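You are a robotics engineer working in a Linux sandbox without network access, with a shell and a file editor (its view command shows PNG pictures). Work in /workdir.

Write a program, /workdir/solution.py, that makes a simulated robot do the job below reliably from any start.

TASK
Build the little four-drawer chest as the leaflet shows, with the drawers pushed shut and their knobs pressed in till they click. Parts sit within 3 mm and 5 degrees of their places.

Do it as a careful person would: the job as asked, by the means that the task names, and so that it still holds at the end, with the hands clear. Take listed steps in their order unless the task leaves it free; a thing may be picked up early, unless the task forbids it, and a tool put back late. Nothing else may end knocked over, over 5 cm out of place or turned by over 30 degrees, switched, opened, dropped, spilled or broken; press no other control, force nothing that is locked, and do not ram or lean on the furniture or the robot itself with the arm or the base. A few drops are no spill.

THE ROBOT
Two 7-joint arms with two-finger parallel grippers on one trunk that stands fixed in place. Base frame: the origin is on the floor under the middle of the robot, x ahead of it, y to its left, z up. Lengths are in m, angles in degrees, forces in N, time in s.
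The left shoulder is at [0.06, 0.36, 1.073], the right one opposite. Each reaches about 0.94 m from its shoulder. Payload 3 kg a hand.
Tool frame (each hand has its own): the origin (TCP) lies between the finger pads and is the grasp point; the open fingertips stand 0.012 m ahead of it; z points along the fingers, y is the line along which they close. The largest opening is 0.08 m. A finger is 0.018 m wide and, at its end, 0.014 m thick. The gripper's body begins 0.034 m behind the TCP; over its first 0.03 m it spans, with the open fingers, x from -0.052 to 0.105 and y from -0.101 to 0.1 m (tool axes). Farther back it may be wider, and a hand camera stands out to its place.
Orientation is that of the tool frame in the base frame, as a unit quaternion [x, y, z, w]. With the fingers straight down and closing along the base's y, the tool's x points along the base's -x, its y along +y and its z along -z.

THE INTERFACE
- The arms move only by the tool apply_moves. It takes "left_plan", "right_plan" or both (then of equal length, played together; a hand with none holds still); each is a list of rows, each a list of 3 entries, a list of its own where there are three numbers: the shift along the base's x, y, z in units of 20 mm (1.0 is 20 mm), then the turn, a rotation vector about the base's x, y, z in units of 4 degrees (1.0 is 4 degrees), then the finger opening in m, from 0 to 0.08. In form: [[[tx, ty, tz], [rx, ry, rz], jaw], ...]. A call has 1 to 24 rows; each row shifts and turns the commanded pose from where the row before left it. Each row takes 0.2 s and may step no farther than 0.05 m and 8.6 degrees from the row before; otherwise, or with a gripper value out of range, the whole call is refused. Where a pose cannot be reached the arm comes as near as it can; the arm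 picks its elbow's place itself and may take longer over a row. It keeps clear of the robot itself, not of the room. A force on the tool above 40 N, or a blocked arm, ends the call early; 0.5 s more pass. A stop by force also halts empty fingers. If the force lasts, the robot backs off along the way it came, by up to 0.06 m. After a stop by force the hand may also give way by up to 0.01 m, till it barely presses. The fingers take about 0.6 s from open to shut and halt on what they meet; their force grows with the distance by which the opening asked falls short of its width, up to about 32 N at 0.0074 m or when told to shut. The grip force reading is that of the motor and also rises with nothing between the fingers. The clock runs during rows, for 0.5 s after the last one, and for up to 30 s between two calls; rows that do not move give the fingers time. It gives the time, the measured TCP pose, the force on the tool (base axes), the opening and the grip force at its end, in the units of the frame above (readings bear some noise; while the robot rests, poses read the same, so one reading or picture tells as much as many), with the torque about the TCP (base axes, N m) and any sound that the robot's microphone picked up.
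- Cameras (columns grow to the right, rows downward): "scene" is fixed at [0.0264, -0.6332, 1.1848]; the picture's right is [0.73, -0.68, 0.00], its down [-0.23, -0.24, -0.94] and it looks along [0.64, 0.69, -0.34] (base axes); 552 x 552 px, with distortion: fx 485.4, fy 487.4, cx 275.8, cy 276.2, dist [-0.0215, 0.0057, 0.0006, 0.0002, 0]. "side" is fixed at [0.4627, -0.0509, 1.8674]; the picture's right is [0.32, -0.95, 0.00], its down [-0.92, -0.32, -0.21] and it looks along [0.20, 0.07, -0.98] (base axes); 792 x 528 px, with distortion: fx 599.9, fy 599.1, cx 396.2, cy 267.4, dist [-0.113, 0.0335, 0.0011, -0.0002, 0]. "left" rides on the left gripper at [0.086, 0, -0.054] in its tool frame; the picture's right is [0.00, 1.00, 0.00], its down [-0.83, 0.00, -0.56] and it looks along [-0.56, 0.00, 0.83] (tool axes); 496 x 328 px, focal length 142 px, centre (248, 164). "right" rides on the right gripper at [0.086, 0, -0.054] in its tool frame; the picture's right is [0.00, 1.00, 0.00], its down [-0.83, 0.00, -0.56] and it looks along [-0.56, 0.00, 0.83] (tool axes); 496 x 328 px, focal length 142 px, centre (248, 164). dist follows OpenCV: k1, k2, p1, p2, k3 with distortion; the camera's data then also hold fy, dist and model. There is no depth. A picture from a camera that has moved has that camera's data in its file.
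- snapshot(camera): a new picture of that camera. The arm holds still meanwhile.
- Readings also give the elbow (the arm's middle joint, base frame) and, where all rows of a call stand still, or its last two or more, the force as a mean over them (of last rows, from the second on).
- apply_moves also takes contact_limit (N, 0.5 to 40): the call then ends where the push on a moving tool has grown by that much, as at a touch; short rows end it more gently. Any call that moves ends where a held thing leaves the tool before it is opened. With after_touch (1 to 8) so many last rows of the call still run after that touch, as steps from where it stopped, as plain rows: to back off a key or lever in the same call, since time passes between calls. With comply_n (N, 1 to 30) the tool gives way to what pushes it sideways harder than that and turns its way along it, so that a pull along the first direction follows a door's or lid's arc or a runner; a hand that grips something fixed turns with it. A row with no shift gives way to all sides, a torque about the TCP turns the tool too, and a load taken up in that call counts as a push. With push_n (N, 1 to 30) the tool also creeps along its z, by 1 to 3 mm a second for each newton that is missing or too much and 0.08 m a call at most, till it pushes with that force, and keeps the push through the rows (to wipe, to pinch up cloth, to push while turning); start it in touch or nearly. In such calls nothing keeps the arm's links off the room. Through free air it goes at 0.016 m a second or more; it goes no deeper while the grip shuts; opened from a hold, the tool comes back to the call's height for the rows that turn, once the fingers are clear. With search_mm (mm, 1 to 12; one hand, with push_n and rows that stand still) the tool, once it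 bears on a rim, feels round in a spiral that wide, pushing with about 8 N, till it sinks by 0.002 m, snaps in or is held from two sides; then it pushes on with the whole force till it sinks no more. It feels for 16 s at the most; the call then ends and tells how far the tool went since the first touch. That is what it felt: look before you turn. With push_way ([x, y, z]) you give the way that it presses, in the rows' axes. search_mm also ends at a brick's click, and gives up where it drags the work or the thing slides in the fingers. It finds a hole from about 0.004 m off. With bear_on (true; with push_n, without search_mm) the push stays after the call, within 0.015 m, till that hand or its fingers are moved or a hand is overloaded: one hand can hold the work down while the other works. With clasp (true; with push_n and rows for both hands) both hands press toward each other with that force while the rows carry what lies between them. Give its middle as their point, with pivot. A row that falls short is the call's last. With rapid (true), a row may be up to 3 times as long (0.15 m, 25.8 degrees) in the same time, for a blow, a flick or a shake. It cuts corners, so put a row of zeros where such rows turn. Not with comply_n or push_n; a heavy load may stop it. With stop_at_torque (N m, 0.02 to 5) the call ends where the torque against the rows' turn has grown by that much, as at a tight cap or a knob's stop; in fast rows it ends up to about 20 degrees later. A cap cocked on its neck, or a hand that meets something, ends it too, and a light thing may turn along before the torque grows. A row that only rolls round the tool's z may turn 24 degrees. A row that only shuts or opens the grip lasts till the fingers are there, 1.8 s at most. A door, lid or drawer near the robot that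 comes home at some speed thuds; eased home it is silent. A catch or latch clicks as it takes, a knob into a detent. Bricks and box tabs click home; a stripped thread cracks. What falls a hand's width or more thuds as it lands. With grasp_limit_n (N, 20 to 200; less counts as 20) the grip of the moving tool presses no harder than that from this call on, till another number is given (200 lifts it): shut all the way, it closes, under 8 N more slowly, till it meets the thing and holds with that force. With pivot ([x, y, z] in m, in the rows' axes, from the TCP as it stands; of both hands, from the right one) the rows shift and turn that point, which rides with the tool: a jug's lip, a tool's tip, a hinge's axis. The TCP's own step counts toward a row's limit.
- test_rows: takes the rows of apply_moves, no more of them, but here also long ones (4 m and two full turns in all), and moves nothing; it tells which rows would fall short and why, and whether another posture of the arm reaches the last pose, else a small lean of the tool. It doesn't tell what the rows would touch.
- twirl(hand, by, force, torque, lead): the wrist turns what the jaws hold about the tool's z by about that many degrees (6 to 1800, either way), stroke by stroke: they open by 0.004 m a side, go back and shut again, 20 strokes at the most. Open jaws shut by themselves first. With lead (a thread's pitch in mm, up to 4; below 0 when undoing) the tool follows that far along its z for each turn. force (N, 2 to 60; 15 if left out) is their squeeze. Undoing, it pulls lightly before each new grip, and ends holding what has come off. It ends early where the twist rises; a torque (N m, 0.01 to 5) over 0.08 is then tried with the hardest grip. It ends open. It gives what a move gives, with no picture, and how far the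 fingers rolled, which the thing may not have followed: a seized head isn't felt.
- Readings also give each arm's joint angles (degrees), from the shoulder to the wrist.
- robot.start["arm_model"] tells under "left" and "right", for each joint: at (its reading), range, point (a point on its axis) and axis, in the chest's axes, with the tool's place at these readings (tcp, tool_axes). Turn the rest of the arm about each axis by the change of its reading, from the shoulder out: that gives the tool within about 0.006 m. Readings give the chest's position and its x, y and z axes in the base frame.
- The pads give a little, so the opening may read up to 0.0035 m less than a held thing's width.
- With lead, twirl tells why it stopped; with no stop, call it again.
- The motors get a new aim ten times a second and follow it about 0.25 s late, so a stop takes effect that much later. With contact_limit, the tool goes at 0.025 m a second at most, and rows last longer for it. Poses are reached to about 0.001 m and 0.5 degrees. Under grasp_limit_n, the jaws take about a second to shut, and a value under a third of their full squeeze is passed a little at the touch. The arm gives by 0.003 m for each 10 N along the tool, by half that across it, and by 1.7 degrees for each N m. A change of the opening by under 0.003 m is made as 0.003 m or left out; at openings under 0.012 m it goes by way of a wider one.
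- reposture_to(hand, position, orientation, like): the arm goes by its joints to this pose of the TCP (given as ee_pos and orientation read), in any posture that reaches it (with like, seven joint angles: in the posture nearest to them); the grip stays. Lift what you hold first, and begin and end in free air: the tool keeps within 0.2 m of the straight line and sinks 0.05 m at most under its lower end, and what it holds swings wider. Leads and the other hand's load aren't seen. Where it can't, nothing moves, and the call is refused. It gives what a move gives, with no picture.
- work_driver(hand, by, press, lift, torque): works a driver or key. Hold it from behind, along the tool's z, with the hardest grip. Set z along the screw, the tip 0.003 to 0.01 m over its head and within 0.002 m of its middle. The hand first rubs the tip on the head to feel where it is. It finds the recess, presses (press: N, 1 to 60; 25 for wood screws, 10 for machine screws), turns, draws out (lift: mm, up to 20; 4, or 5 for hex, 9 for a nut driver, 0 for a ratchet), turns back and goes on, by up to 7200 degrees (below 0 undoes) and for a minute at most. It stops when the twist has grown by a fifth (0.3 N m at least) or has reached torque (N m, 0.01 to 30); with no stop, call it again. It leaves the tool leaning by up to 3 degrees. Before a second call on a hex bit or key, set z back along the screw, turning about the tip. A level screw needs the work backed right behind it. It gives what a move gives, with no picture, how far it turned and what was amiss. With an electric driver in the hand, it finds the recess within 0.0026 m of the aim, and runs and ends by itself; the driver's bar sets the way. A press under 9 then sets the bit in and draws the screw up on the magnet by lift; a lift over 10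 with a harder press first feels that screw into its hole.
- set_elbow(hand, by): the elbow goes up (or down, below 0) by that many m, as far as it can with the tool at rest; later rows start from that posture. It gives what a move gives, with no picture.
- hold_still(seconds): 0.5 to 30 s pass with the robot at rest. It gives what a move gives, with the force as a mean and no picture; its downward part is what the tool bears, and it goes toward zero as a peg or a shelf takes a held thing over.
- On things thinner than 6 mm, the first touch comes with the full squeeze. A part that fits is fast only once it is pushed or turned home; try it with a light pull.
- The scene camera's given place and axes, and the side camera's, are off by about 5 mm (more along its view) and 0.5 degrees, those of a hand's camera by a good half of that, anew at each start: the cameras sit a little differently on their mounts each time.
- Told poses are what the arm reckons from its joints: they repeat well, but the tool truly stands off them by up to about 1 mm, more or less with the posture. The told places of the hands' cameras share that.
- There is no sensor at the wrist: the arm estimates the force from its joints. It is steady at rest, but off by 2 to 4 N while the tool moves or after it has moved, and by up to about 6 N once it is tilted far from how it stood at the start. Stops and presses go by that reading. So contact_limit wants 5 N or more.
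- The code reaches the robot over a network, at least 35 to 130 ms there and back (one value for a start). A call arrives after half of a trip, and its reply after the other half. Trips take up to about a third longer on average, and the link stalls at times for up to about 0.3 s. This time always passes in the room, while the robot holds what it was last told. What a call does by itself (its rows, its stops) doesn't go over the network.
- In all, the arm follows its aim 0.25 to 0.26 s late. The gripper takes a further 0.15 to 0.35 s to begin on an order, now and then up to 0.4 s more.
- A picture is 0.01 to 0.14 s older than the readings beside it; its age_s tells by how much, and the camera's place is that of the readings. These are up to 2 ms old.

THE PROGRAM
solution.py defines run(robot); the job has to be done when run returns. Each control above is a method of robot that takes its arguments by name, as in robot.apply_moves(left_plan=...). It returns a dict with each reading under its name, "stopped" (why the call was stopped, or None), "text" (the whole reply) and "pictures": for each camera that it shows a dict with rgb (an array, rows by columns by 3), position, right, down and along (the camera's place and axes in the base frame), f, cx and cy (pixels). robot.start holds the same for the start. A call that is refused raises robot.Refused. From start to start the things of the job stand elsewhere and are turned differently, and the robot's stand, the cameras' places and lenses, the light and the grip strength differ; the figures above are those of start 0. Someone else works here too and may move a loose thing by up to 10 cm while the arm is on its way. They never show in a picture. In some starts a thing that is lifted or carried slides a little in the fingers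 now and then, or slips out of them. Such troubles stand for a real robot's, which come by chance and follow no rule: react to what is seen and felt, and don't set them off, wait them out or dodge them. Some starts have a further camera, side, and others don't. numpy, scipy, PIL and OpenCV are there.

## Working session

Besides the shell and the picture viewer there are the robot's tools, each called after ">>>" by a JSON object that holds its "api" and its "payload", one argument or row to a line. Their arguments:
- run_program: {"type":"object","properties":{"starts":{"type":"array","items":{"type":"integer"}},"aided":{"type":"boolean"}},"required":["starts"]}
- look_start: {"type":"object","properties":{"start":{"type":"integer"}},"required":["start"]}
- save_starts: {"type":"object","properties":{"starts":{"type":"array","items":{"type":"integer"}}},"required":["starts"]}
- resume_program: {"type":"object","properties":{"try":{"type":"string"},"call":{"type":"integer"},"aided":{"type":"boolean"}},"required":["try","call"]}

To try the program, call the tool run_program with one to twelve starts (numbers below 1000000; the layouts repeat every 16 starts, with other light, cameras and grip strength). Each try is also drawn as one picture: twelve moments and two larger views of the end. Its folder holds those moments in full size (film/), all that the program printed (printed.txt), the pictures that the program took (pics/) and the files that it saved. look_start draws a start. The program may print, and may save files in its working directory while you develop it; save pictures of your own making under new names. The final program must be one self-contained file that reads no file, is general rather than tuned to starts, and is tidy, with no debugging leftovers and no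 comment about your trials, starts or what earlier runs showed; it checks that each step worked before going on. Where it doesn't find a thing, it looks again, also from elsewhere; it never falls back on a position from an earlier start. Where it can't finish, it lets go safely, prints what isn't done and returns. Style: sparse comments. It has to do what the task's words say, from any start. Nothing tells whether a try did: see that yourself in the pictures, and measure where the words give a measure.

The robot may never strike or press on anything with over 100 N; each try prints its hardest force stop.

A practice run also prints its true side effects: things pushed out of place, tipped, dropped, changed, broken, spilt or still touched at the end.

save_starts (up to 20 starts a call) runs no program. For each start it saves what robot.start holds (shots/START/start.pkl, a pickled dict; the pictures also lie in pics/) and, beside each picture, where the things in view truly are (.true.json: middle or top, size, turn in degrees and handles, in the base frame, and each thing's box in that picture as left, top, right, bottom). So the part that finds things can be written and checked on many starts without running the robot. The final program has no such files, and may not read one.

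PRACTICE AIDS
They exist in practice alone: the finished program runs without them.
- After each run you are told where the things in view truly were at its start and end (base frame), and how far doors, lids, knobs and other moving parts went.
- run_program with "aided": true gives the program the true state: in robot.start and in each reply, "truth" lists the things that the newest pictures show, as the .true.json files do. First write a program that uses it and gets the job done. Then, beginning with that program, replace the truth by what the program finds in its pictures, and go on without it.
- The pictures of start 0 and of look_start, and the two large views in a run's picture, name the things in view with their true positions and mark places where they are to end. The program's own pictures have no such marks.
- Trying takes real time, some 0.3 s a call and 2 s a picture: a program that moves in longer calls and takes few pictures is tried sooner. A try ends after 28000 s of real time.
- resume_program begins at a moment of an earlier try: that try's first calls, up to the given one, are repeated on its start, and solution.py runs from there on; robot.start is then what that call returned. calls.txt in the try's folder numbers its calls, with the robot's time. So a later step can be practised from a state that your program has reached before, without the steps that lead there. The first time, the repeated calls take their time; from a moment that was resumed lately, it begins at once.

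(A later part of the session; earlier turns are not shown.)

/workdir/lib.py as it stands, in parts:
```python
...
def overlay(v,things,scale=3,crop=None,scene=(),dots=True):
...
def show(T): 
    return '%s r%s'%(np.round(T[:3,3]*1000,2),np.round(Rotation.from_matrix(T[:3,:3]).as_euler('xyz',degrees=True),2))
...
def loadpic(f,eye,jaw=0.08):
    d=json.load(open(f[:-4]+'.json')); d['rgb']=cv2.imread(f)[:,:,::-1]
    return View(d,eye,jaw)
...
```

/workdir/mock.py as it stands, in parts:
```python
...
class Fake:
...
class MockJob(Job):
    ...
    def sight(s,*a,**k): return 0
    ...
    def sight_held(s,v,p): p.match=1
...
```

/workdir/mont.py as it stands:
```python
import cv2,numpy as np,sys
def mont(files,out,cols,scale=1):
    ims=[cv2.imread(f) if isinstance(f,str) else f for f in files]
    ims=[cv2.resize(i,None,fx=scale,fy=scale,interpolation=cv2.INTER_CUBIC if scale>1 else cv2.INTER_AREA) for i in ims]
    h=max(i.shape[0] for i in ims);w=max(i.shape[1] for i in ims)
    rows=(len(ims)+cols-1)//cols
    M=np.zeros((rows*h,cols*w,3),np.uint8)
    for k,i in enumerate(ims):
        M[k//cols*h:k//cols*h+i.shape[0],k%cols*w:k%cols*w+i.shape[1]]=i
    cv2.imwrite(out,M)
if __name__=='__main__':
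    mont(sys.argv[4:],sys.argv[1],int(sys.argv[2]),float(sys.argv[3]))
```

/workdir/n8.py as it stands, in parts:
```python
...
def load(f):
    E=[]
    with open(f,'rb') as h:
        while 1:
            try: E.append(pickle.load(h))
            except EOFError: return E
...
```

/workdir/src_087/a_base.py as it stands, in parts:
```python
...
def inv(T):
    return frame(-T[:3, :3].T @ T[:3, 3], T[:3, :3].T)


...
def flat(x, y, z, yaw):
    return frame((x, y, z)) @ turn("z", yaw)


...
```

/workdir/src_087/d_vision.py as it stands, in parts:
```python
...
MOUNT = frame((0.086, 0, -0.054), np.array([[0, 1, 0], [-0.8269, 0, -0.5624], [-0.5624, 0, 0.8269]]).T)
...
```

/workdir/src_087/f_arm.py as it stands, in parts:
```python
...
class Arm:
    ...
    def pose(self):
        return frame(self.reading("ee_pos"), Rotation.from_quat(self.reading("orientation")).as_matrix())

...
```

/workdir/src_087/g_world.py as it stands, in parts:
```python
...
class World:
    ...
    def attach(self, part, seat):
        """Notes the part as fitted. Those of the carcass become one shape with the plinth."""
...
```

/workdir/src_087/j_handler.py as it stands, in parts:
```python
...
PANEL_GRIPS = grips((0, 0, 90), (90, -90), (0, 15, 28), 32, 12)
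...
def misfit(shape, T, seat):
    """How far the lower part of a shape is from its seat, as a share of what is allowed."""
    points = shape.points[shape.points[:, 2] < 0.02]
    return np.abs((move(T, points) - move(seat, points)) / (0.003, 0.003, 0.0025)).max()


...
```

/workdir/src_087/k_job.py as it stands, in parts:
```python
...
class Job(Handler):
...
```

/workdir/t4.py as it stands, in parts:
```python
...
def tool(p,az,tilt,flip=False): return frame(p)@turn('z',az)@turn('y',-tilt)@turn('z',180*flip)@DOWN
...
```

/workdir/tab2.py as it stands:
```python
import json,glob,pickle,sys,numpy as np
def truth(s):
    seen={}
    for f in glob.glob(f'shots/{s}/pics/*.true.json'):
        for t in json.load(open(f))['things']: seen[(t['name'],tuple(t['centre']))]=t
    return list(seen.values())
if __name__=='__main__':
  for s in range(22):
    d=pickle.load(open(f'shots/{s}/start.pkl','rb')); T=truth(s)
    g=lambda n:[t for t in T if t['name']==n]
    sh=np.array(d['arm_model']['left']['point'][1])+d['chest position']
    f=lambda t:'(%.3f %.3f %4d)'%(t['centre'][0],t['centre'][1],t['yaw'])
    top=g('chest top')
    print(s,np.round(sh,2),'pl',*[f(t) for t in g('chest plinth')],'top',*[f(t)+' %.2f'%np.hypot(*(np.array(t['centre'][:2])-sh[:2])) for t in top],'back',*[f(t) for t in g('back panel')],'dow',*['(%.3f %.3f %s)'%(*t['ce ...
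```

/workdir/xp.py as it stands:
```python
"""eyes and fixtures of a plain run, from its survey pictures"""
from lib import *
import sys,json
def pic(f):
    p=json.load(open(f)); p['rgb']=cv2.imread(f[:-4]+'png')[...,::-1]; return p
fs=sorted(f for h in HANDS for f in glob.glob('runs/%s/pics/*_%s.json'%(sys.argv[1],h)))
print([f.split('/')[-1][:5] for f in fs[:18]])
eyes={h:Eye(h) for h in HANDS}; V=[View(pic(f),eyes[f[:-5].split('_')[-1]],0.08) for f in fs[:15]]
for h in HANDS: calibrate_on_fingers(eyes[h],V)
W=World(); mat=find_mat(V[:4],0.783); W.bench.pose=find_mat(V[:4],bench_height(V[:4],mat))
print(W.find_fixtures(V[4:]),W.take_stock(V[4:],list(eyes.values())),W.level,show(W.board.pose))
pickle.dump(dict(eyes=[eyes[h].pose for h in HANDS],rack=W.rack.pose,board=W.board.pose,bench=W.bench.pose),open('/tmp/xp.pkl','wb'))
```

```bash
cd /workdir && export OMP_NUM_THREADS=1 && cat lib.py && cat n11.py && cat src/g_world.py | head -150
```

```text
import glob,pickle,json
exec(''.join(open(f).read() for f in sorted(glob.glob('/workdir/src/[a-z]_*.py'))))
from mont import mont
def overlay(v,things,scale=3,crop=None,scene=(),dots=True):
    im=np.clip(255*(v.rgb[:,:,::-1]/255.)**0.75,0,255).astype(np.uint8)
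    im=cv2.resize(im,None,fx=scale,fy=scale,interpolation=cv2.INTER_CUBIC)
    allp=[]
    for t in things:
        if t.pose is None: continue
        P,px,n,l,_=v.edges(t,list(things)+list(scene),0)
        allp.append(px)
        if dots:
            for p in px: cv2.circle(im,tuple(np.round(((p+0.5)*scale-0.5)*16).astype(int)),12,(255,255,0),-1,cv2.LINE_AA,4)
    if crop=='auto':
        a=np.vstack(allp); crop=(max(0,a[:,0].min()-8),a[:,0].max()+8,max(0,a[:,1].min()-8),a[:,1].max()+8) if len(a) else None
    if crop: im=im[int(crop[2]*scale):int(crop[3]*scale),int(crop[0]*scale):int(crop[1]*scale)]
    return np.ascontiguousarray(im[::-1,::-1])
def truth_things(truth):
    out=[]
    for t in [t for t in truth if 'foot_top_z' in t]:
        x,y,z=t['centre']; T=flat(x,y,t['foot_top_z'][0],t['yaw']); n=t['name']
        m={'chest plinth':(PLINTH,mm(0,0,0)),'left side panel':(LEFT_SIDE,mm(-3,0,0)),'right side panel':(RIGHT_SIDE,mm(3,0,0)),'middle panel':(MIDDLE,mm(0,0,0)),'back panel':(BACK,mm(0,0,0)),'dowel':(DOWEL,mm(0,0,0)),'chest top':(TOP,mm(0,0,0)),'small drawer':(DRAWER,mm(0,0,0)),'drawer knob':(KNOB,mm(0,0,10))}
        if n in m: out.append(Thing(n,m[n][0],T@m[n][1]))
    return out
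def show(T): 
    return '%s r%s'%(np.round(T[:3,3]*1000,2),np.round(Rotation.from_matrix(T[:3,:3]).as_euler('xyz',degrees=True),2))
def loadlog(f):
    log=pickle.load(open(f,'rb')); eyes={h:Eye(h) for h in HANDS}
    views=[View(p,eyes[h],r[h+'_gripper_width']) for h,r,p,t in log]
    return log,eyes,views
np.set_printoptions(suppress=True,linewidth=160)
def loadfit(run):
    log,eyes,views=loadlog(run+'/log.pkl')
    th=truth_things(max([l[3] for l in log],key=len))
    E,Ps=pickle.load(open(run+'/fit.pkl','rb'))
    for h in eyes: eyes[h].pose=E[h]
    for t,P in zip(th,Ps): t.pose=P
    return views,th
def fuse(pairs,ax,val,ur,vr,res=0.1,grid=5,dmax=0.2,scene=(),gamma=0.7):
    """pairs (view,thing); plane axis ax = val (mm) in the part's frame"""
    us=np.arange(ur[0],ur[1],res);vs=np.arange(vr[1],vr[0],-res)
    a,b=[i for i in range(3) if i!=ax]
    P=np.zeros((len(vs),len(us),3));P[...,a]=us[None];P[...,b]=vs[:,None];P[...,ax]=val
    S=np.zeros((len(vs),len(us),3));W=np.zeros((len(vs),len(us),1))+1e-9
    for v,t in pairs:
        T=v.placed(t); X=move(T,P*MM); d=X.mean((0,1))-v.camera[:3,3]; D=np.linalg.norm(d)
        if D>dmax: continue
        c=abs(T[:3,ax]@d/D)
        Xs=X[::5,::5]; m=v.sees(Xs.reshape(-1,3),scene).reshape(Xs.shape[:2])
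        m=cv2.resize(m.astype(np.float32),X.shape[1::-1])[...,None]*(c/D**2)**3
        im=v.sample(v.project(X)); S+=im*m; W+=m
    im=np.clip(255*(np.clip(S/W,0,255)/255)**gamma,0,255).astype(np.uint8)[...,::-1].copy()
    for g in np.arange(np.ceil(ur[0]/grid),ur[1]/grid)*grid:
        x=int(round((g-ur[0])/res)); cv2.putText(im,str(int(g)),(x-8,12),0,0.35,(0,255,255))
        for h in np.arange(np.ceil(vr[0]/grid),vr[1]/grid)*grid: cv2.circle(im,(x,int(round((vr[1]-h)/res))),1,(255,255,0),-1)
    for h in np.arange(np.ceil(vr[0]/grid),vr[1]/grid)*grid: cv2.putText(im,str(int(h)),(0,int(round((vr[1]-h)/res))+4),0,0.35,(0,255,255))
    return im
def loadpic(f,eye,jaw=0.08):
    d=json.load(open(f[:-4]+'.json')); d['rgb']=cv2.imread(f)[:,:,::-1]
    return View(d,eye,jaw)
def loadviews(run):
    out=[];eyes={h:Eye(h) for h in HANDS}
    with open(run+'/views.pkl','rb') as f:
        while 1:
            try: h,d,jaw,o,E=pickle.load(f)
            except EOFError: break
            out.append(View(d,eyes[h],jaw,o)); out[-1].then=E
    return out,eyes
def loadall(f):
    out=[]
    with open(f,'rb') as fh:
        while 1:
            try: out.append(pickle.load(fh))
            except EOFError: return out
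def rundir(r): return sorted(glob.glob('/workdir/runs/%s*'%r))[0]
def setworld(W,e):
    W.rack.pose,W.board.pose=e['rack'],e['board']
    if 'bench' in e:
        W.bench.pose=e['bench']; W.leaflet.shape=Shape(e['leaflet'][0].reshape(-1,6)/MM,step=12); W.leaflet.pose=e['leaflet'][1]
    for p,(pose,hand,fitted,seat) in zip(W.parts,e['parts']):
        if fitted: W.attach(p,seat)
        p.pose,p.hand=pose,hand
    return W
def job_from(run,i,start=None):
    import mock
    e=loadall(rundir(run)+'/troubles.pkl')[i]; n=int(rundir(run).split('start')[-1])%16
    f=mock.Fake(n); f.start.update({k:v for k,v in e['state'].items() if k!='pictures'}); 
    for h in HANDS: f.q[h]=np.radians(f.start[h+'_joint angles']); f.T[h]=frame(f.start[h+'_ee_pos'],Rotation.from_quat(f.start[h+'_orientation']).as_matrix())
    chest=frame(f.start['chest position'],np.array(f.start['chest axes']).T); f.ch={h:Chain(f.start['arm_model'][h],chest) for h in HANDS}
    j=Job(f); setworld(j.world,e); j.station=e['station']
    for a,jaw,E in zip(j.arms,e['jaws'],e['eyes']):
        a.jaw=jaw; a.eye.pose=E; a.held=next((p for p in j.world.parts if p.hand==a.hand),None)
        if e['steadying']==a.hand: j.steadying=a
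    return j
from n7 import *
import lib
e=next(e for e in E if e['k']==21)
p=json.load(open(sorted(glob.glob('runs/084_start129/pics/*right.json'))[-1]))
T=frame(p['position'],Rotation.from_matrix(np.array([p[k] for k in('right','down','along')]).T).as_matrix())@inv(MOUNT)
import textwrap
s=open('src_084/h_mover.py').read(); ns=dict(vars(lib)); exec(textwrap.dedent(s[s.index('    def reposture'):s.index('    def ease')]),ns); new=Mover.reposture
for name,fn,q0 in (('old',ns['reposture'],[-130,-22,148]),('new',new,[-130,-22,148]),('new',new,[-142,-20,160]),('new',new,[-117,-26,137]),('new',new,[160,-22,-145])):
    Mover.reposture=fn
    f,j=setup(e,None); W=j.world; L,R=j.arms; W.chest.pose=flat(0.568,-0.3495,W.level,-116); W.follow_chest()
    A=shifted(T,-W.chest.pose[:3,1]*0.006); q=np.radians([q0+[144,-127,23,-2]])
    for _ in range(8): q,ok,pts=R.chain.solve(A,q,2)
    f.T['right'],f.q['right'],f.w['right']=A,q[0],0.03; R.jaw=0.03; f.T['left']=j.home(L); f.q['left']=L.chain.solve(f.T['left'],np.radians([[64,-39,-16,150,-11,67,10]]),5)[0][0]
    R.state.update(f.reply()); R.aim=A; L.aim=L.pose; print('\n',name,np.degrees(q).round(),ok)
    try:
        for d in [d for d in W.drawers if d.seat[2,3]>0.05]: j.attempt(j.fit_knob,d)
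        j.withdraw(); print('done',f.t)
    except Trouble as t: print('TROUBLE',t)


# ---------------------------------------------------------------- the bench and what is on it

FACING = turn("z", -90)
GOOD = 0.45
DOWEL_SEATS = [mm(x, 0, 104) for x in (-PITCH, PITCH)]
DRAWER_SEATS = [mm(x, -3.5, z) for z in (22, 73) for x in (-PITCH / 2, PITCH / 2)]
KNOB_SEAT = mm(0, -52, 22)


class Part(Thing):
    """A part of the chest; seat is its pose on the plinth, home its pose on the rack or board that holds it."""

    def __init__(self, name, shape, seat=None, holder=None, home=None):
        super().__init__(name, shape)
        self.seat, self.holder, self.home = seat, holder, home
        self.fitted, self.origin, self.gripped, self.colours = False, None, None, None


class World:
    def __init__(self):
        self.bench, self.leaflet = Thing("bench", BENCH), Thing("leaflet", BENCH)
        self.rack, self.board = rack, board = Thing("rack", RACK), Thing("board", BOARD)
        self.chest = Part("plinth", PLINTH, np.eye(4))
        self.panels = [Part("left side panel", LEFT_SIDE, mm(-PITCH, 3, 14), rack, mm(-99, -82, 9)),
                       Part("right side panel", RIGHT_SIDE, mm(PITCH, 3, 14), rack, mm(31, -82, 9)),
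                       Part("middle panel", MIDDLE, mm(0, -3.5, 14), rack, mm(-34, -85, 9)),
                       Part("back panel", BACK, mm(0, 47.3, 22), rack, mm(106, -70, 9) @ turn("z", 90))]
        self.dowels = [Part("dowel", DOWEL) for _ in DOWEL_SEATS]
        self.top = Part("top", TOP, mm(0, 0, 118))
        self.drawers = [Part("drawer", DRAWER, None, board, mm(x, 47, 9)) for x in COLUMNS]
        self.knobs = [Part("knob", KNOB, None, board, mm(x - 0.6, -79, 18)) for x in COLUMNS]
        self.parts = [self.chest, *self.panels, *self.dowels, self.top, *self.drawers, *self.knobs]
        self.walls = joined([(PLINTH, np.eye(4))] + [(part.shape, part.seat) for part in self.panels])
        self.carcass = joined([(self.walls, np.eye(4)), (TOP, self.top.seat)])

    @property
    def level(self):
        return self.bench.pose[2, 3]

    @property
    def scene(self):
        """Everything with a known pose that can hide something."""
        return [t for t in [self.rack, self.board] + self.parts if t.pose is not None]

    @property
    def fitted(self):
        return [part for part in self.parts if part.fitted]

    def obstacles(self, *but):
        things = self.scene + [self.bench, self.leaflet]
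        return [t for t in things if t.pose is not None and not t.hand and t not in but]

    def ground(self, points):
        """The height of the flat surface under the points."""
        over = [(np.abs(move(inv(t.pose), points)) < t.shape.high)[..., :2].all(-1) for t in (self.rack, self.board)]
        return self.level + 9 * MM * np.any(over, 0)

    def stood(self, pose, shape):
        """The pose raised or lowered till the shape rests on the surface under its middle."""
        return raised(pose, self.ground(move(pose, shape.middle)) - move(pose, shape.points)[:, 2].min())

    def vacant(self, part, pose, margin=-2.5 * MM):
        """Whether the part has room at this pose. Any other part may lie on the chest."""
        core = move(pose, 0.75 * part.shape.points + 0.25 * part.shape.middle)
        return not any(touch(part.shape, pose, t.shape, t.pose, margin)
                       or t in self.parts and t.shape.distance(move(inv(t.pose), core)).min() == 0
                       for t in self.obstacles(part, self.leaflet, *self.parts * (part is self.chest)))

    def gap_middle(self, x):
        """The bench's y halfway between rack and board at its x, and the side that the rack is on."""
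        back, sides = inv(self.bench.pose), []
        for plate in (self.rack, self.board):
            points = move(back @ plate.pose, plate.shape.points)
            points = points[np.abs(points[:, 0] - x) < 0.08]
            sides.append(points[np.abs(points[:, 1]).argmin(), 1])
        return np.mean(sides), np.sign(sides[0] - sides[1])

    def free_places(self, dowel, plinths=()):
        """Places on level ground where the dowel is well apart from all else. The nearest first."""
        points = np.vstack([move(t.pose, t.shape.points) for t in self.obstacles(dowel, self.bench, self.leaflet)])
        points = np.vstack([points[points[:, 2] > self.level + 0.012]] + [move(T, PLINTH.points) for T in plinths])
        tree, places = cKDTree(points[:, :2]), []
        room, yaws = (0.008, [0]) if upright(dowel.pose) else (0.026, [0, 55, -55])
        spots = np.mgrid[0.035:0.2 + 0.1 * (not plinths):0.012, -0.4:0.4:0.012, 0:1].reshape(3, -1).T
        spots = move(self.bench.pose, spots[np.abs(spots[:, 1] - self.gap_middle(0.14)[0]) > 0.145 * bool(plinths)])
        spots = spots[tree.query(spots[:, :2])[0] > 0.034]
        for p, yaw in itertools.product(spots[np.argsort(np.linalg.norm(spots - dowel.pose[:3, 3], axis=1))], yaws):
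            T = self.stood(flat(*p, yaw) @ frame(R=dowel.pose[:3, :3]) @ frame(-DOWEL.middle), DOWEL)
            plan = move(T, DOWEL.points[::9])
            margin = np.vstack([plan + (a, b, 0) for a in (-room, room) for b in (-room, room)])
            if (all(np.any(np.greater(apart(T, other), (0.025, 1))) for other in places)
                    and tree.query(plan[:, :2])[0].min() > 0.028 and np.ptp(self.ground(margin)) == 0
                    and move(inv(self.bench.pose), plan)[:, 0].min() > 0 and self.vacant(dowel, raised(T, 0.002), 0)
                    and not any(touch(PLINTH, P, DOWEL, T) for P in plinths)):
                places.append(T)
                yield T

    def attach(self, part, seat):
        """Notes the part as fitted. Those of the carcass become one shape with the plinth."""
        part.seat, part.fitted, part.hand = seat, True, None
        if part.holder is not self.board:
            part.pose = None
            built = [(p.shape, p.seat) for p in self.fitted if p.holder is not self.board]
            self.chest.shape = joined([(PLINTH, np.eye(4))] + built)
        self.follow_chest()

    def follow_chest(self):
        for part in self.drawers + self.knobs:
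            if part.fitted:
                part.pose = self.chest.pose @ part.seat

    def chart(self, views, scene=(), cell=2 * MM):
        return Chart(views, self.bench.pose, (-0.04, 0.42, -0.56, 0.56), cell, scene)

    def best_views(self, views, thing):
        points, others = move(thing.pose, thing.shape.points[::7]), [t for t in self.scene if t is not thing]
        return sorted(views, key=lambda v: -v.sees(points, others).sum() / apart(v.camera, thing.pose)[0] ** 2)[:4]

    def choose(self, views, thing, poses, spread=ON_BENCH, enough=GOOD):
        """Gives the thing the best matching of the poses, or none."""
        outcomes = [(0.0, None)]
        for thing.pose in poses:
            fit(self.best_views(views, thing), {thing: spread}, self.scene)
            outcomes.append((thing.match * thing.count / (thing.count + 15), thing.pose))
        thing.match, thing.pose = max(outcomes, key=lambda o: o[0])
        if thing.match < enough:
            thing.pose = None
        return thing.pose is not None

    def find_fixtures(self, views):
        """Finds rack and board, each as one shape with the parts that it holds."""
        chart, found = self.chart(views), []
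        for plate in (self.rack, self.board):
            stored = [(part.shape, part.home) for part in self.parts if part.holder is plate]
            loaded = Thing(plate.name, joined([(plate.shape, np.eye(4))] + stored, 3))
            places = chart.scan(loaded.shape, np.eye(4), np.arange(-115, -64, 1.5), np.arange(-16, 9, 4) * MM, 2)
            self.choose(views, loaded, [T for _, T in places], sigmas(20, 20, 5, 0, 0, 10), 0.3)
            found.append(loaded)
        if all(loaded.pose is not None for loaded in found):
            self.rack.pose, self.board.pose = (loaded.pose for loaded in found)
            self.set_level((self.rack.pose[2, 3] + self.board.pose[2, 3]) / 2)
            return True

    def set_level(self, z):
        self.bench.pose = at_height(self.bench.pose, z)
        for thing in self.scene:
            thing.pose = self.stood(thing.pose, thing.shape) if thing in self.parts else at_height(thing.pose, z)
```

```bash
cd /workdir && export OMP_NUM_THREADS=1 && sed -i 's/fs\[:15\]/fs[:int(sys.argv[2]) if len(sys.argv)>2 else 15]/' xp.py && time python3 xp.py 087_start138 && cp /tmp/xp.pkl /tmp/xp138.pkl; sed -n 57,278p src/d_vision.py
```

```text
['000_l', '000_r', '008_r', '016_l', '024_l', '029_l', '035_l', '040_l', '046_l', '051_l', '057_l', '065_r', '071_r', '077_r', '082_r', '091_l', '093_l', '096_l']
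True [] 0.7390410566846868 [ 734.97 -179.1   739.04] r[  0.    -0.   -90.31]

    def project(self, points):
        c = move(inv(self.camera), points)
        return c[..., :2] / np.maximum(c[..., 2:], 1e-3) * self.f + self.centre

    def onto_level(self, pixels, z):
        pixels = np.atleast_2d(pixels)
        rays = np.c_[(pixels - self.centre) / self.f, np.ones(len(pixels))] @ self.camera[:3, :3].T
        origin = self.camera[:3, 3]
        return origin + rays * (z - origin[2]) / np.minimum(rays[:, 2:], -1e-3)

    def sees(self, points, things=(), border=4):
        u, v = self.project(points).T
        seen = (u > border) & (u < self.rgb.shape[1] - 1 - border) & (v > border) & (v < BODY_ROW)
        origin = self.camera[:3, 3]
        seen[seen] = ~boxes_hide(self.fingers, self.eye.pose[:3, 3], move(inv(self.tool), points[seen]))
        for thing in things:
            if thing.pose is None or not seen.any():
                continue
            back = inv(self.placed(thing))
            eye, local = move(back, origin), move(back, points[seen])
            bounds = np.c_[thing.shape.low, thing.shape.high][None]
            hidden = boxes_hide(bounds, eye, local)
            if hidden.any():
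                hidden[hidden] = thing.shape.hides(eye, local[hidden])
                seen[seen] = ~hidden
        return seen

    def sample(self, pixels, image=None):
        pixels = pixels.astype(np.float32)
        return cv2.remap(self.rgb if image is None else image, pixels[..., 0], pixels[..., 1], cv2.INTER_CUBIC,
                         borderMode=cv2.BORDER_REPLICATE)

    def edges(self, thing, scene, crowd):
        """The visible edge samples of a thing: own points, pixels, pixel normals, line numbers and axes (3: none)."""
        T = self.placed(thing)
        points, tangents, outward, line = thing.shape.outline(move(inv(T), self.camera[:3, 3]))
        keep = self.sees(move(T, points + 1e-4 * outward), [thing] + [s for s in scene if s is not thing])
        points, tangents, line = points[keep], tangents[keep], line[keep]
        pixels = self.project(move(T, points))
        step = self.project(move(T, points + MM * tangents)) - pixels
        normals = unit(step)[:, ::-1] * [1, -1]
        keep = np.linalg.norm(step, axis=1) > 0.1
        if crowd and len(pixels) > 1:
            i, j = cKDTree(pixels).query_pairs(crowd + 1.5, output_type="ndarray").T
            gap = np.abs(((pixels[i] - pixels[j]) * normals[i]).sum(1))
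            clash = (line[i] != line[j]) & (gap < crowd) & (np.abs((normals[i] * normals[j]).sum(1)) > 0.9)
            keep[i[clash]] = keep[j[clash]] = False
        way = np.where(np.abs(tangents).max(1) > 0.999, np.abs(tangents).argmax(1), 3)
        return points[keep], pixels[keep], normals[keep], line[keep], way[keep]

    def find_edges(self, pixels, normals, line, reach):
        """For each sample, the offset along its normal to the likeliest picture edge, and that edge's strength."""
        offsets = np.arange(-np.ceil(reach) - 1.5, np.ceil(reach) + 1.6, 0.5)
        grid = pixels[:, None] + offsets[None, :, None] * normals[:, None]
        along = normals[:, None, ::-1] * [1, -1]
        profile = sum(self.sample(grid + s * along) for s in (-1, 0, 1)) / 3
        slope = (profile[:, 2:] - profile[:, :-2]) / (0.5 + profile.mean((1, 2), keepdims=True) / 200)
        total, count = slope.copy(), np.ones(len(slope))
        for k in (1, 2):
            same = (line[k:] == line[:-k]) & (np.linalg.norm(pixels[k:] - pixels[:-k], axis=1) < 7)
            for here, there in ((slice(k, None), slice(None, -k)), (slice(None, -k), slice(k, None))):
                total[here] += slope[there] * same[:, None, None]
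                count[here] += same
        size = np.linalg.norm(total, axis=2) / count[:, None]
        before, peak, after = size[:, :-2], size[:, 1:-1], size[:, 2:]
        offsets = offsets[2:-2]
        merit = np.where((peak > before) & (peak >= after), peak ** 0.7 * np.exp(-(offsets / reach) ** 2), 0)
        rows, best = np.arange(len(size)), merit.argmax(1)
        a, b, c = before[rows, best], peak[rows, best], after[rows, best]
        offset = offsets[best] + np.clip(0.25 * (c - a) / np.maximum(2 * b - a - c, 1e-6), -0.25, 0.25)
        return offset, np.where(merit[rows, best] > 0, b, 0)


def edge_map(image):
    """Edges as vectors: their length is the strength, up to 1, their angle twice that of the gradient."""
    soft = cv2.GaussianBlur(image, (0, 0), 0.6)
    gx, gy = (cv2.Sobel(soft, -1, dx, 1 - dx, scale=1 / 8) for dx in (1, 0))
    size = np.sqrt((gx * gx + gy * gy).sum(2)) + 1e-6
    scale = size * (size + 7 + soft.mean(2) / 14)
    return np.dstack([(gx * gx - gy * gy).sum(2), 2 * (gx * gy).sum(2)]) / scale[..., None]


def doubled(normals):
    return np.c_[normals[:, 0] ** 2 - normals[:, 1] ** 2, 2 * normals[:, 0] * normals[:, 1]]


def sigmas(x, y, z, rx, ry, rz, axes=np.eye(3)):
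    """How unsure a pose is, in mm and degrees along and about the axes; as a matrix that makes steps of unit noise."""
    return linalg.block_diag(axes, axes) * np.maximum(np.r_[np.array([x, y, z]) * MM, np.radians([rx, ry, rz])], 1e-6)


def hinged(spread, T):
    """The spread of a pose T that turns about its parent's origin instead of its own."""
    return np.vstack([spread[:3] + np.cross(spread[3:].T, T[:3, 3]).T, spread[3:]])


def centred(spread, thing):
    """The spread of a thing that turns about its middle."""
    return hinged(spread, frame(-thing.pose[:3, :3] @ thing.shape.middle))


ON_BENCH = sigmas(20, 20, 0, 0, 0, 10)


def fit(views, free, scene=(), reaches=(3, 2, 1.2)):
    """Refines the poses of the things and eyes in free ({item: sigmas of its first guess}) from the views' edges."""
    items = list(free)
    things = [t for t in items if isinstance(t, Thing)]
    scene = list(dict.fromkeys(things + list(scene)))
    first = [item.pose.copy() for item in items]
    prior = linalg.block_diag(*(np.linalg.inv(free[item]).T @ np.linalg.inv(free[item]) for item in items))
    for reach in reaches:
        found = []
        for view, thing in itertools.product(views, things):
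            points, pixels, normals, line, way = view.edges(thing, scene, view.crowd)
            if len(points):
                offset, strength = view.find_edges(pixels, normals, line, reach)
                spacing = np.linalg.norm(np.gradient(pixels, axis=0), axis=1) if len(pixels) > 1 else 1
                weight = np.clip((strength - 3) / 15, 0, 1) * np.clip(spacing / 3, 0.1, 1)
                weight /= 1 + 0.13 * np.bincount(line, weight)[line]  # the samples of a line share part of their error
                target, worth = pixels + offset[:, None] * normals, np.bincount(line)[line] ** -0.5
                found.append((view, thing, points, target, normals, weight, strength, way, worth))
        for scale in (reach * 0.6, reach * 0.4, reach * 0.3):
            H = prior.copy()
            g = prior @ np.concatenate([between(T, item.pose) for T, item in zip(first, items)])
            for view, thing, points, target, normals, weight, *_ in found:
                error, blocks = edge_errors(view, thing, points, target, normals)
                J = np.hstack([blocks.get(item, np.zeros((len(error), 6))) for item in items])
                w = weight / (1 + (error / scale) ** 2) ** 2 / 0.7 ** 2
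                H += J.T @ (J * w[:, None])
                g += J.T @ (w * error)
            for item, step in zip(items, np.linalg.solve(H, -g).reshape(-1, 6)):
                item.pose = nudged(item.pose, step)
    for thing in things:
        grade(thing, [f for f in found if f[1] is thing])


def grade(thing, found):
    """Sets a thing's match: the share of its edges that show, with most weight on the way they show least in."""
    thing.match, thing.count = 0.0, sum(len(f[2]) for f in found)
    if found:
        hits = np.concatenate([(np.abs(edge_errors(*f[:5])[0]) < 0.7) & (f[6] > 6) for f in found])
        ways, worth = (np.concatenate([f[i] for f in found]) for i in (7, 8))
        shown, whole = np.bincount(ways, hits * worth), np.bincount(ways, worth)
        telling = whole > 0.08 * whole.sum()
        thing.match = float(2 * shown.sum() / whole.sum() + (shown[telling] / whole[telling]).min()) / 3
        if thing.shape is KNOB and not thing.hand:  # its colour tells more than its edges
            core = move(thing.pose, KNOB_CORE)[None]
            brass = np.mean([view.sample(view.project(core), view.brass) for view, *_ in found])
            thing.match = thing.match / 2 + 2 * brass


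def edge_errors(view, thing, points, target, normals):
    T, camera = view.placed(thing), view.camera
    world = move(T, points)
    c = move(inv(camera), world)
    ray = c[:, :2] / c[:, 2:]
    error = ((ray * view.f + view.centre - target) * normals).sum(1)
    slope = (np.c_[normals, -(normals * ray).sum(1)] * view.f / c[:, 2:]) @ camera[:3, :3].T
    R, Q = view.parent(thing)[:3, :3], view.tool[:3, :3]
    return error, {thing: np.c_[slope @ R, np.cross(world - T[:3, 3], slope) @ R],
                   view.eye: -np.c_[slope @ Q, np.cross(world - camera[:3, 3], slope) @ Q]}


def guesses(views, thing, spread, scene=(), count=3, tries=3000):
    """The few distinct poses within spread of the thing's own whose edges fall best on those of the views."""
    steps = np.random.default_rng(0).uniform(-1, 1, (tries, 6)) @ spread.T
    steps[0] = 0
    turns, score = Rotation.from_rotvec(steps[:, 3:]).as_matrix() @ thing.pose[:3, :3], np.zeros(tries)
    for view in views:
        points, _, normals, line, _ = view.edges(thing, scene, crowd=0)
        if len(points):
            worth = np.cumsum(np.bincount(line)[line] ** -0.5)
            some = np.searchsorted(worth, np.linspace(0, worth[-1], 150))
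            placed = points[some] @ turns.transpose(0, 2, 1) + (thing.pose[:3, 3] + steps[:, :3])[:, None]
            found = view.sample(view.project(move(view.parent(thing), placed)), view.edge_map)
            score += (found * doubled(normals[some])).sum((1, 2)) * worth[-1]
    size, best = thing.shape.radius, []
    while len(best) < count and score.max() > -np.inf:
        best.append(steps[score.argmax()])
        score[np.linalg.norm((steps - best[-1]) * [1, 1, 1, size, size, size], axis=1) < 3 * MM] = -np.inf
    return [nudged(thing.pose, step) for step in best]


def best_fit(views, thing, poses, spread, scene=()):
    """Fits the thing from each of the poses and keeps the outcome that matches best."""
    outcomes = []
    for thing.pose in poses:
        fit(views, {thing: spread}, scene)
        outcomes.append((thing.match, thing.count, thing.pose))
    thing.match, thing.count, thing.pose = max(outcomes, key=lambda o: o[0] * o[1] / (o[1] + 10))
    return thing.match


def locate(views, thing, spread, scene=(), count=3):
    return best_fit(views, thing, guesses(views, thing, spread, scene, count), spread / 2, scene)


def refine(views, thing, near, spreads, scene):
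    """Fits the thing where it is thought to be; a pose within one of the spreads has to match clearly better."""
    before = thing.pose
    outcomes = [(best_fit(views, thing, [before], near, scene), 0, thing.pose)]
    for spread in spreads:
        if max(match for match, *_ in outcomes) < 0.85:
            thing.pose = before
            starts = guesses(views, thing, spread, scene)
            outcomes.append((best_fit(views, thing, starts, near, scene), 0.05 + 0.05 * len(outcomes), thing.pose))
    thing.match, _, thing.pose = max(outcomes, key=lambda o: o[0] - o[1])
    return thing.match


def calibrate_on_fingers(eye, views):
    """Sets the camera's place on its hand from where the open fingers show in its pictures."""
    bare = [copy.copy(view) for view in views if view.eye is eye]
    for view in bare:
        view.fingers = view.fingers[:0]
    wires = [np.add(line, (0, bare[0].jaw / 2 / MM, 0)) * (1, side, 1) for line in FINGER_LINES for side in (-1, 1)]
    fingers, eye.pose = Thing("fingers", Shape(wires=wires), np.eye(4), eye.hand), MOUNT
    starts = guesses(bare, fingers, sigmas(10, 10, 10, 0, 0, 0), tries=12000)
    if best_fit(bare, fingers, starts, sigmas(3, 3, 3, 0, 0, 0)) > 0.4:
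        eye.pose = inv(fingers.pose) @ MOUNT
real	0m28.699s
user	0m26.585s
sys	0m1.155s
```

```bash
cd /workdir && export OMP_NUM_THREADS=1 && cat > p1.py <<'E'
from lib import *
import mock
X=pickle.load(open('/tmp/xp138.pkl','rb'))
j=Job(mock.Fake(138%16)); W=j.world; W.rack.pose,W.board.pose,W.bench.pose=X['rack'],X['board'],X['bench']
L=j.arms[0]; L.eye.pose=X['eyes'][0]; print(show(inv(MOUNT)@L.eye.pose))
W.chest.pose=flat(0.682,0.114,W.level,-91.5)
for p in W.panels[:2]: W.attach(p,p.seat)
M=W.panels[2]; g=PANEL_GRIPS[0]
M.pose=M.gripped=inv(g.pose); M.hand='left'
ims=[]
for n in (206,208,210,217,219,221,227,229,231,238):
    v=loadpic('runs/087_start138/pics/%03d_left.png'%n,L.eye,0.011)
    j.sight_held(v,M); j.sight(v,W.chest,0.4)
    rel=inv(W.chest.pose@M.seat)@v.tool@M.pose
    print(n,'held',show(g.pose@M.pose),round(M.match,2),'chest',show(W.chest.pose),round(W.chest.match,2),'rel',show(rel),round(misfit(M.shape,v.tool@M.pose,W.chest.pose@M.seat),2))
    if n in (206,210,217): ims.append(overlay(v,[M,W.chest],5,(190,310,70,260)))
cv2.imwrite('/tmp/sheet.png',np.hstack(ims))
E
python3 p1.py
```

```text
[-2.05 -3.93  0.78] r[-0.04  0.31  0.18]
206 held [0. 0. 0.] r[0. 0. 0.] 0.0 chest [682.   114.   739.04] r[  0.    0.  -91.5] 0.0 rel [-23.16   0.78  25.47] r[0.07 0.26 0.74] 10.22
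208 held [0. 0. 0.] r[0. 0. 0.] 0.0 chest [682.   114.   739.04] r[  0.    0.  -91.5] 0.0 rel [-0.75  0.54 22.58] r[ 1.77 -0.08 -0.01] 9.61
210 held [0. 0. 0.] r[0. 0. 0.] 0.0 chest [682.   114.   739.04] r[  0.    0.  -91.5] 0.0 rel [-0.7  -0.88 21.56] r[ 0.67 -0.07 -0.  ] 8.85
217 held [0. 0. 0.] r[0. 0. 0.] 0.0 chest [682.   114.   739.04] r[  0.    0.  -91.5] 0.0 rel [-0.97 -1.07  0.3 ] r[0.43 0.12 0.18] 0.4
219 held [0. 0. 0.] r[0. 0. 0.] 0.0 chest [682.   114.   739.04] r[  0.    0.  -91.5] 0.0 rel [-1.13 -0.62 21.4 ] r[ 0.69 -0.05  0.16] 8.79
221 held [0. 0. 0.] r[0. 0. 0.] 0.0 chest [682.   114.   739.04] r[  0.    0.  -91.5] 0.0 rel [-1.09 -2.75 21.86] r[ 0.73 -0.05 -0.34] 8.99
227 held [0. 0. 0.] r[0. 0. 0.] 0.0 chest [682.   114.   739.04] r[  0.    0.  -91.5] 0.0 rel [-2.62 -1.66  0.13] r[ 0.77  0.32 -0.29] 0.97
229 held [0. 0. 0.] r[0. 0. 0.] 0.0 chest [682.   114.   739.04] r[  0.    0.  -91.5] 0.0 rel [-0.73 -1.5  25.37] r[ 1.   -0.3  -0.31] 10.49
231 held [0. 0. 0.] r[0. 0. 0.] 0.0 chest [682.   114.   739.04] r[  0.    0.  -91.5] 0.0 rel [-2.64 -0.78 21.99] r[ 2.77 -0.08 -0.81] 9.7
238 held [0. 0. 0.] r[0. 0. 0.] 0.0 chest [682.   114.   739.04] r[  0.    0.  -91.5] 0.0 rel [-3.23 -1.07  0.05] r[ 2.44  0.37 -0.83] 1.32
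```

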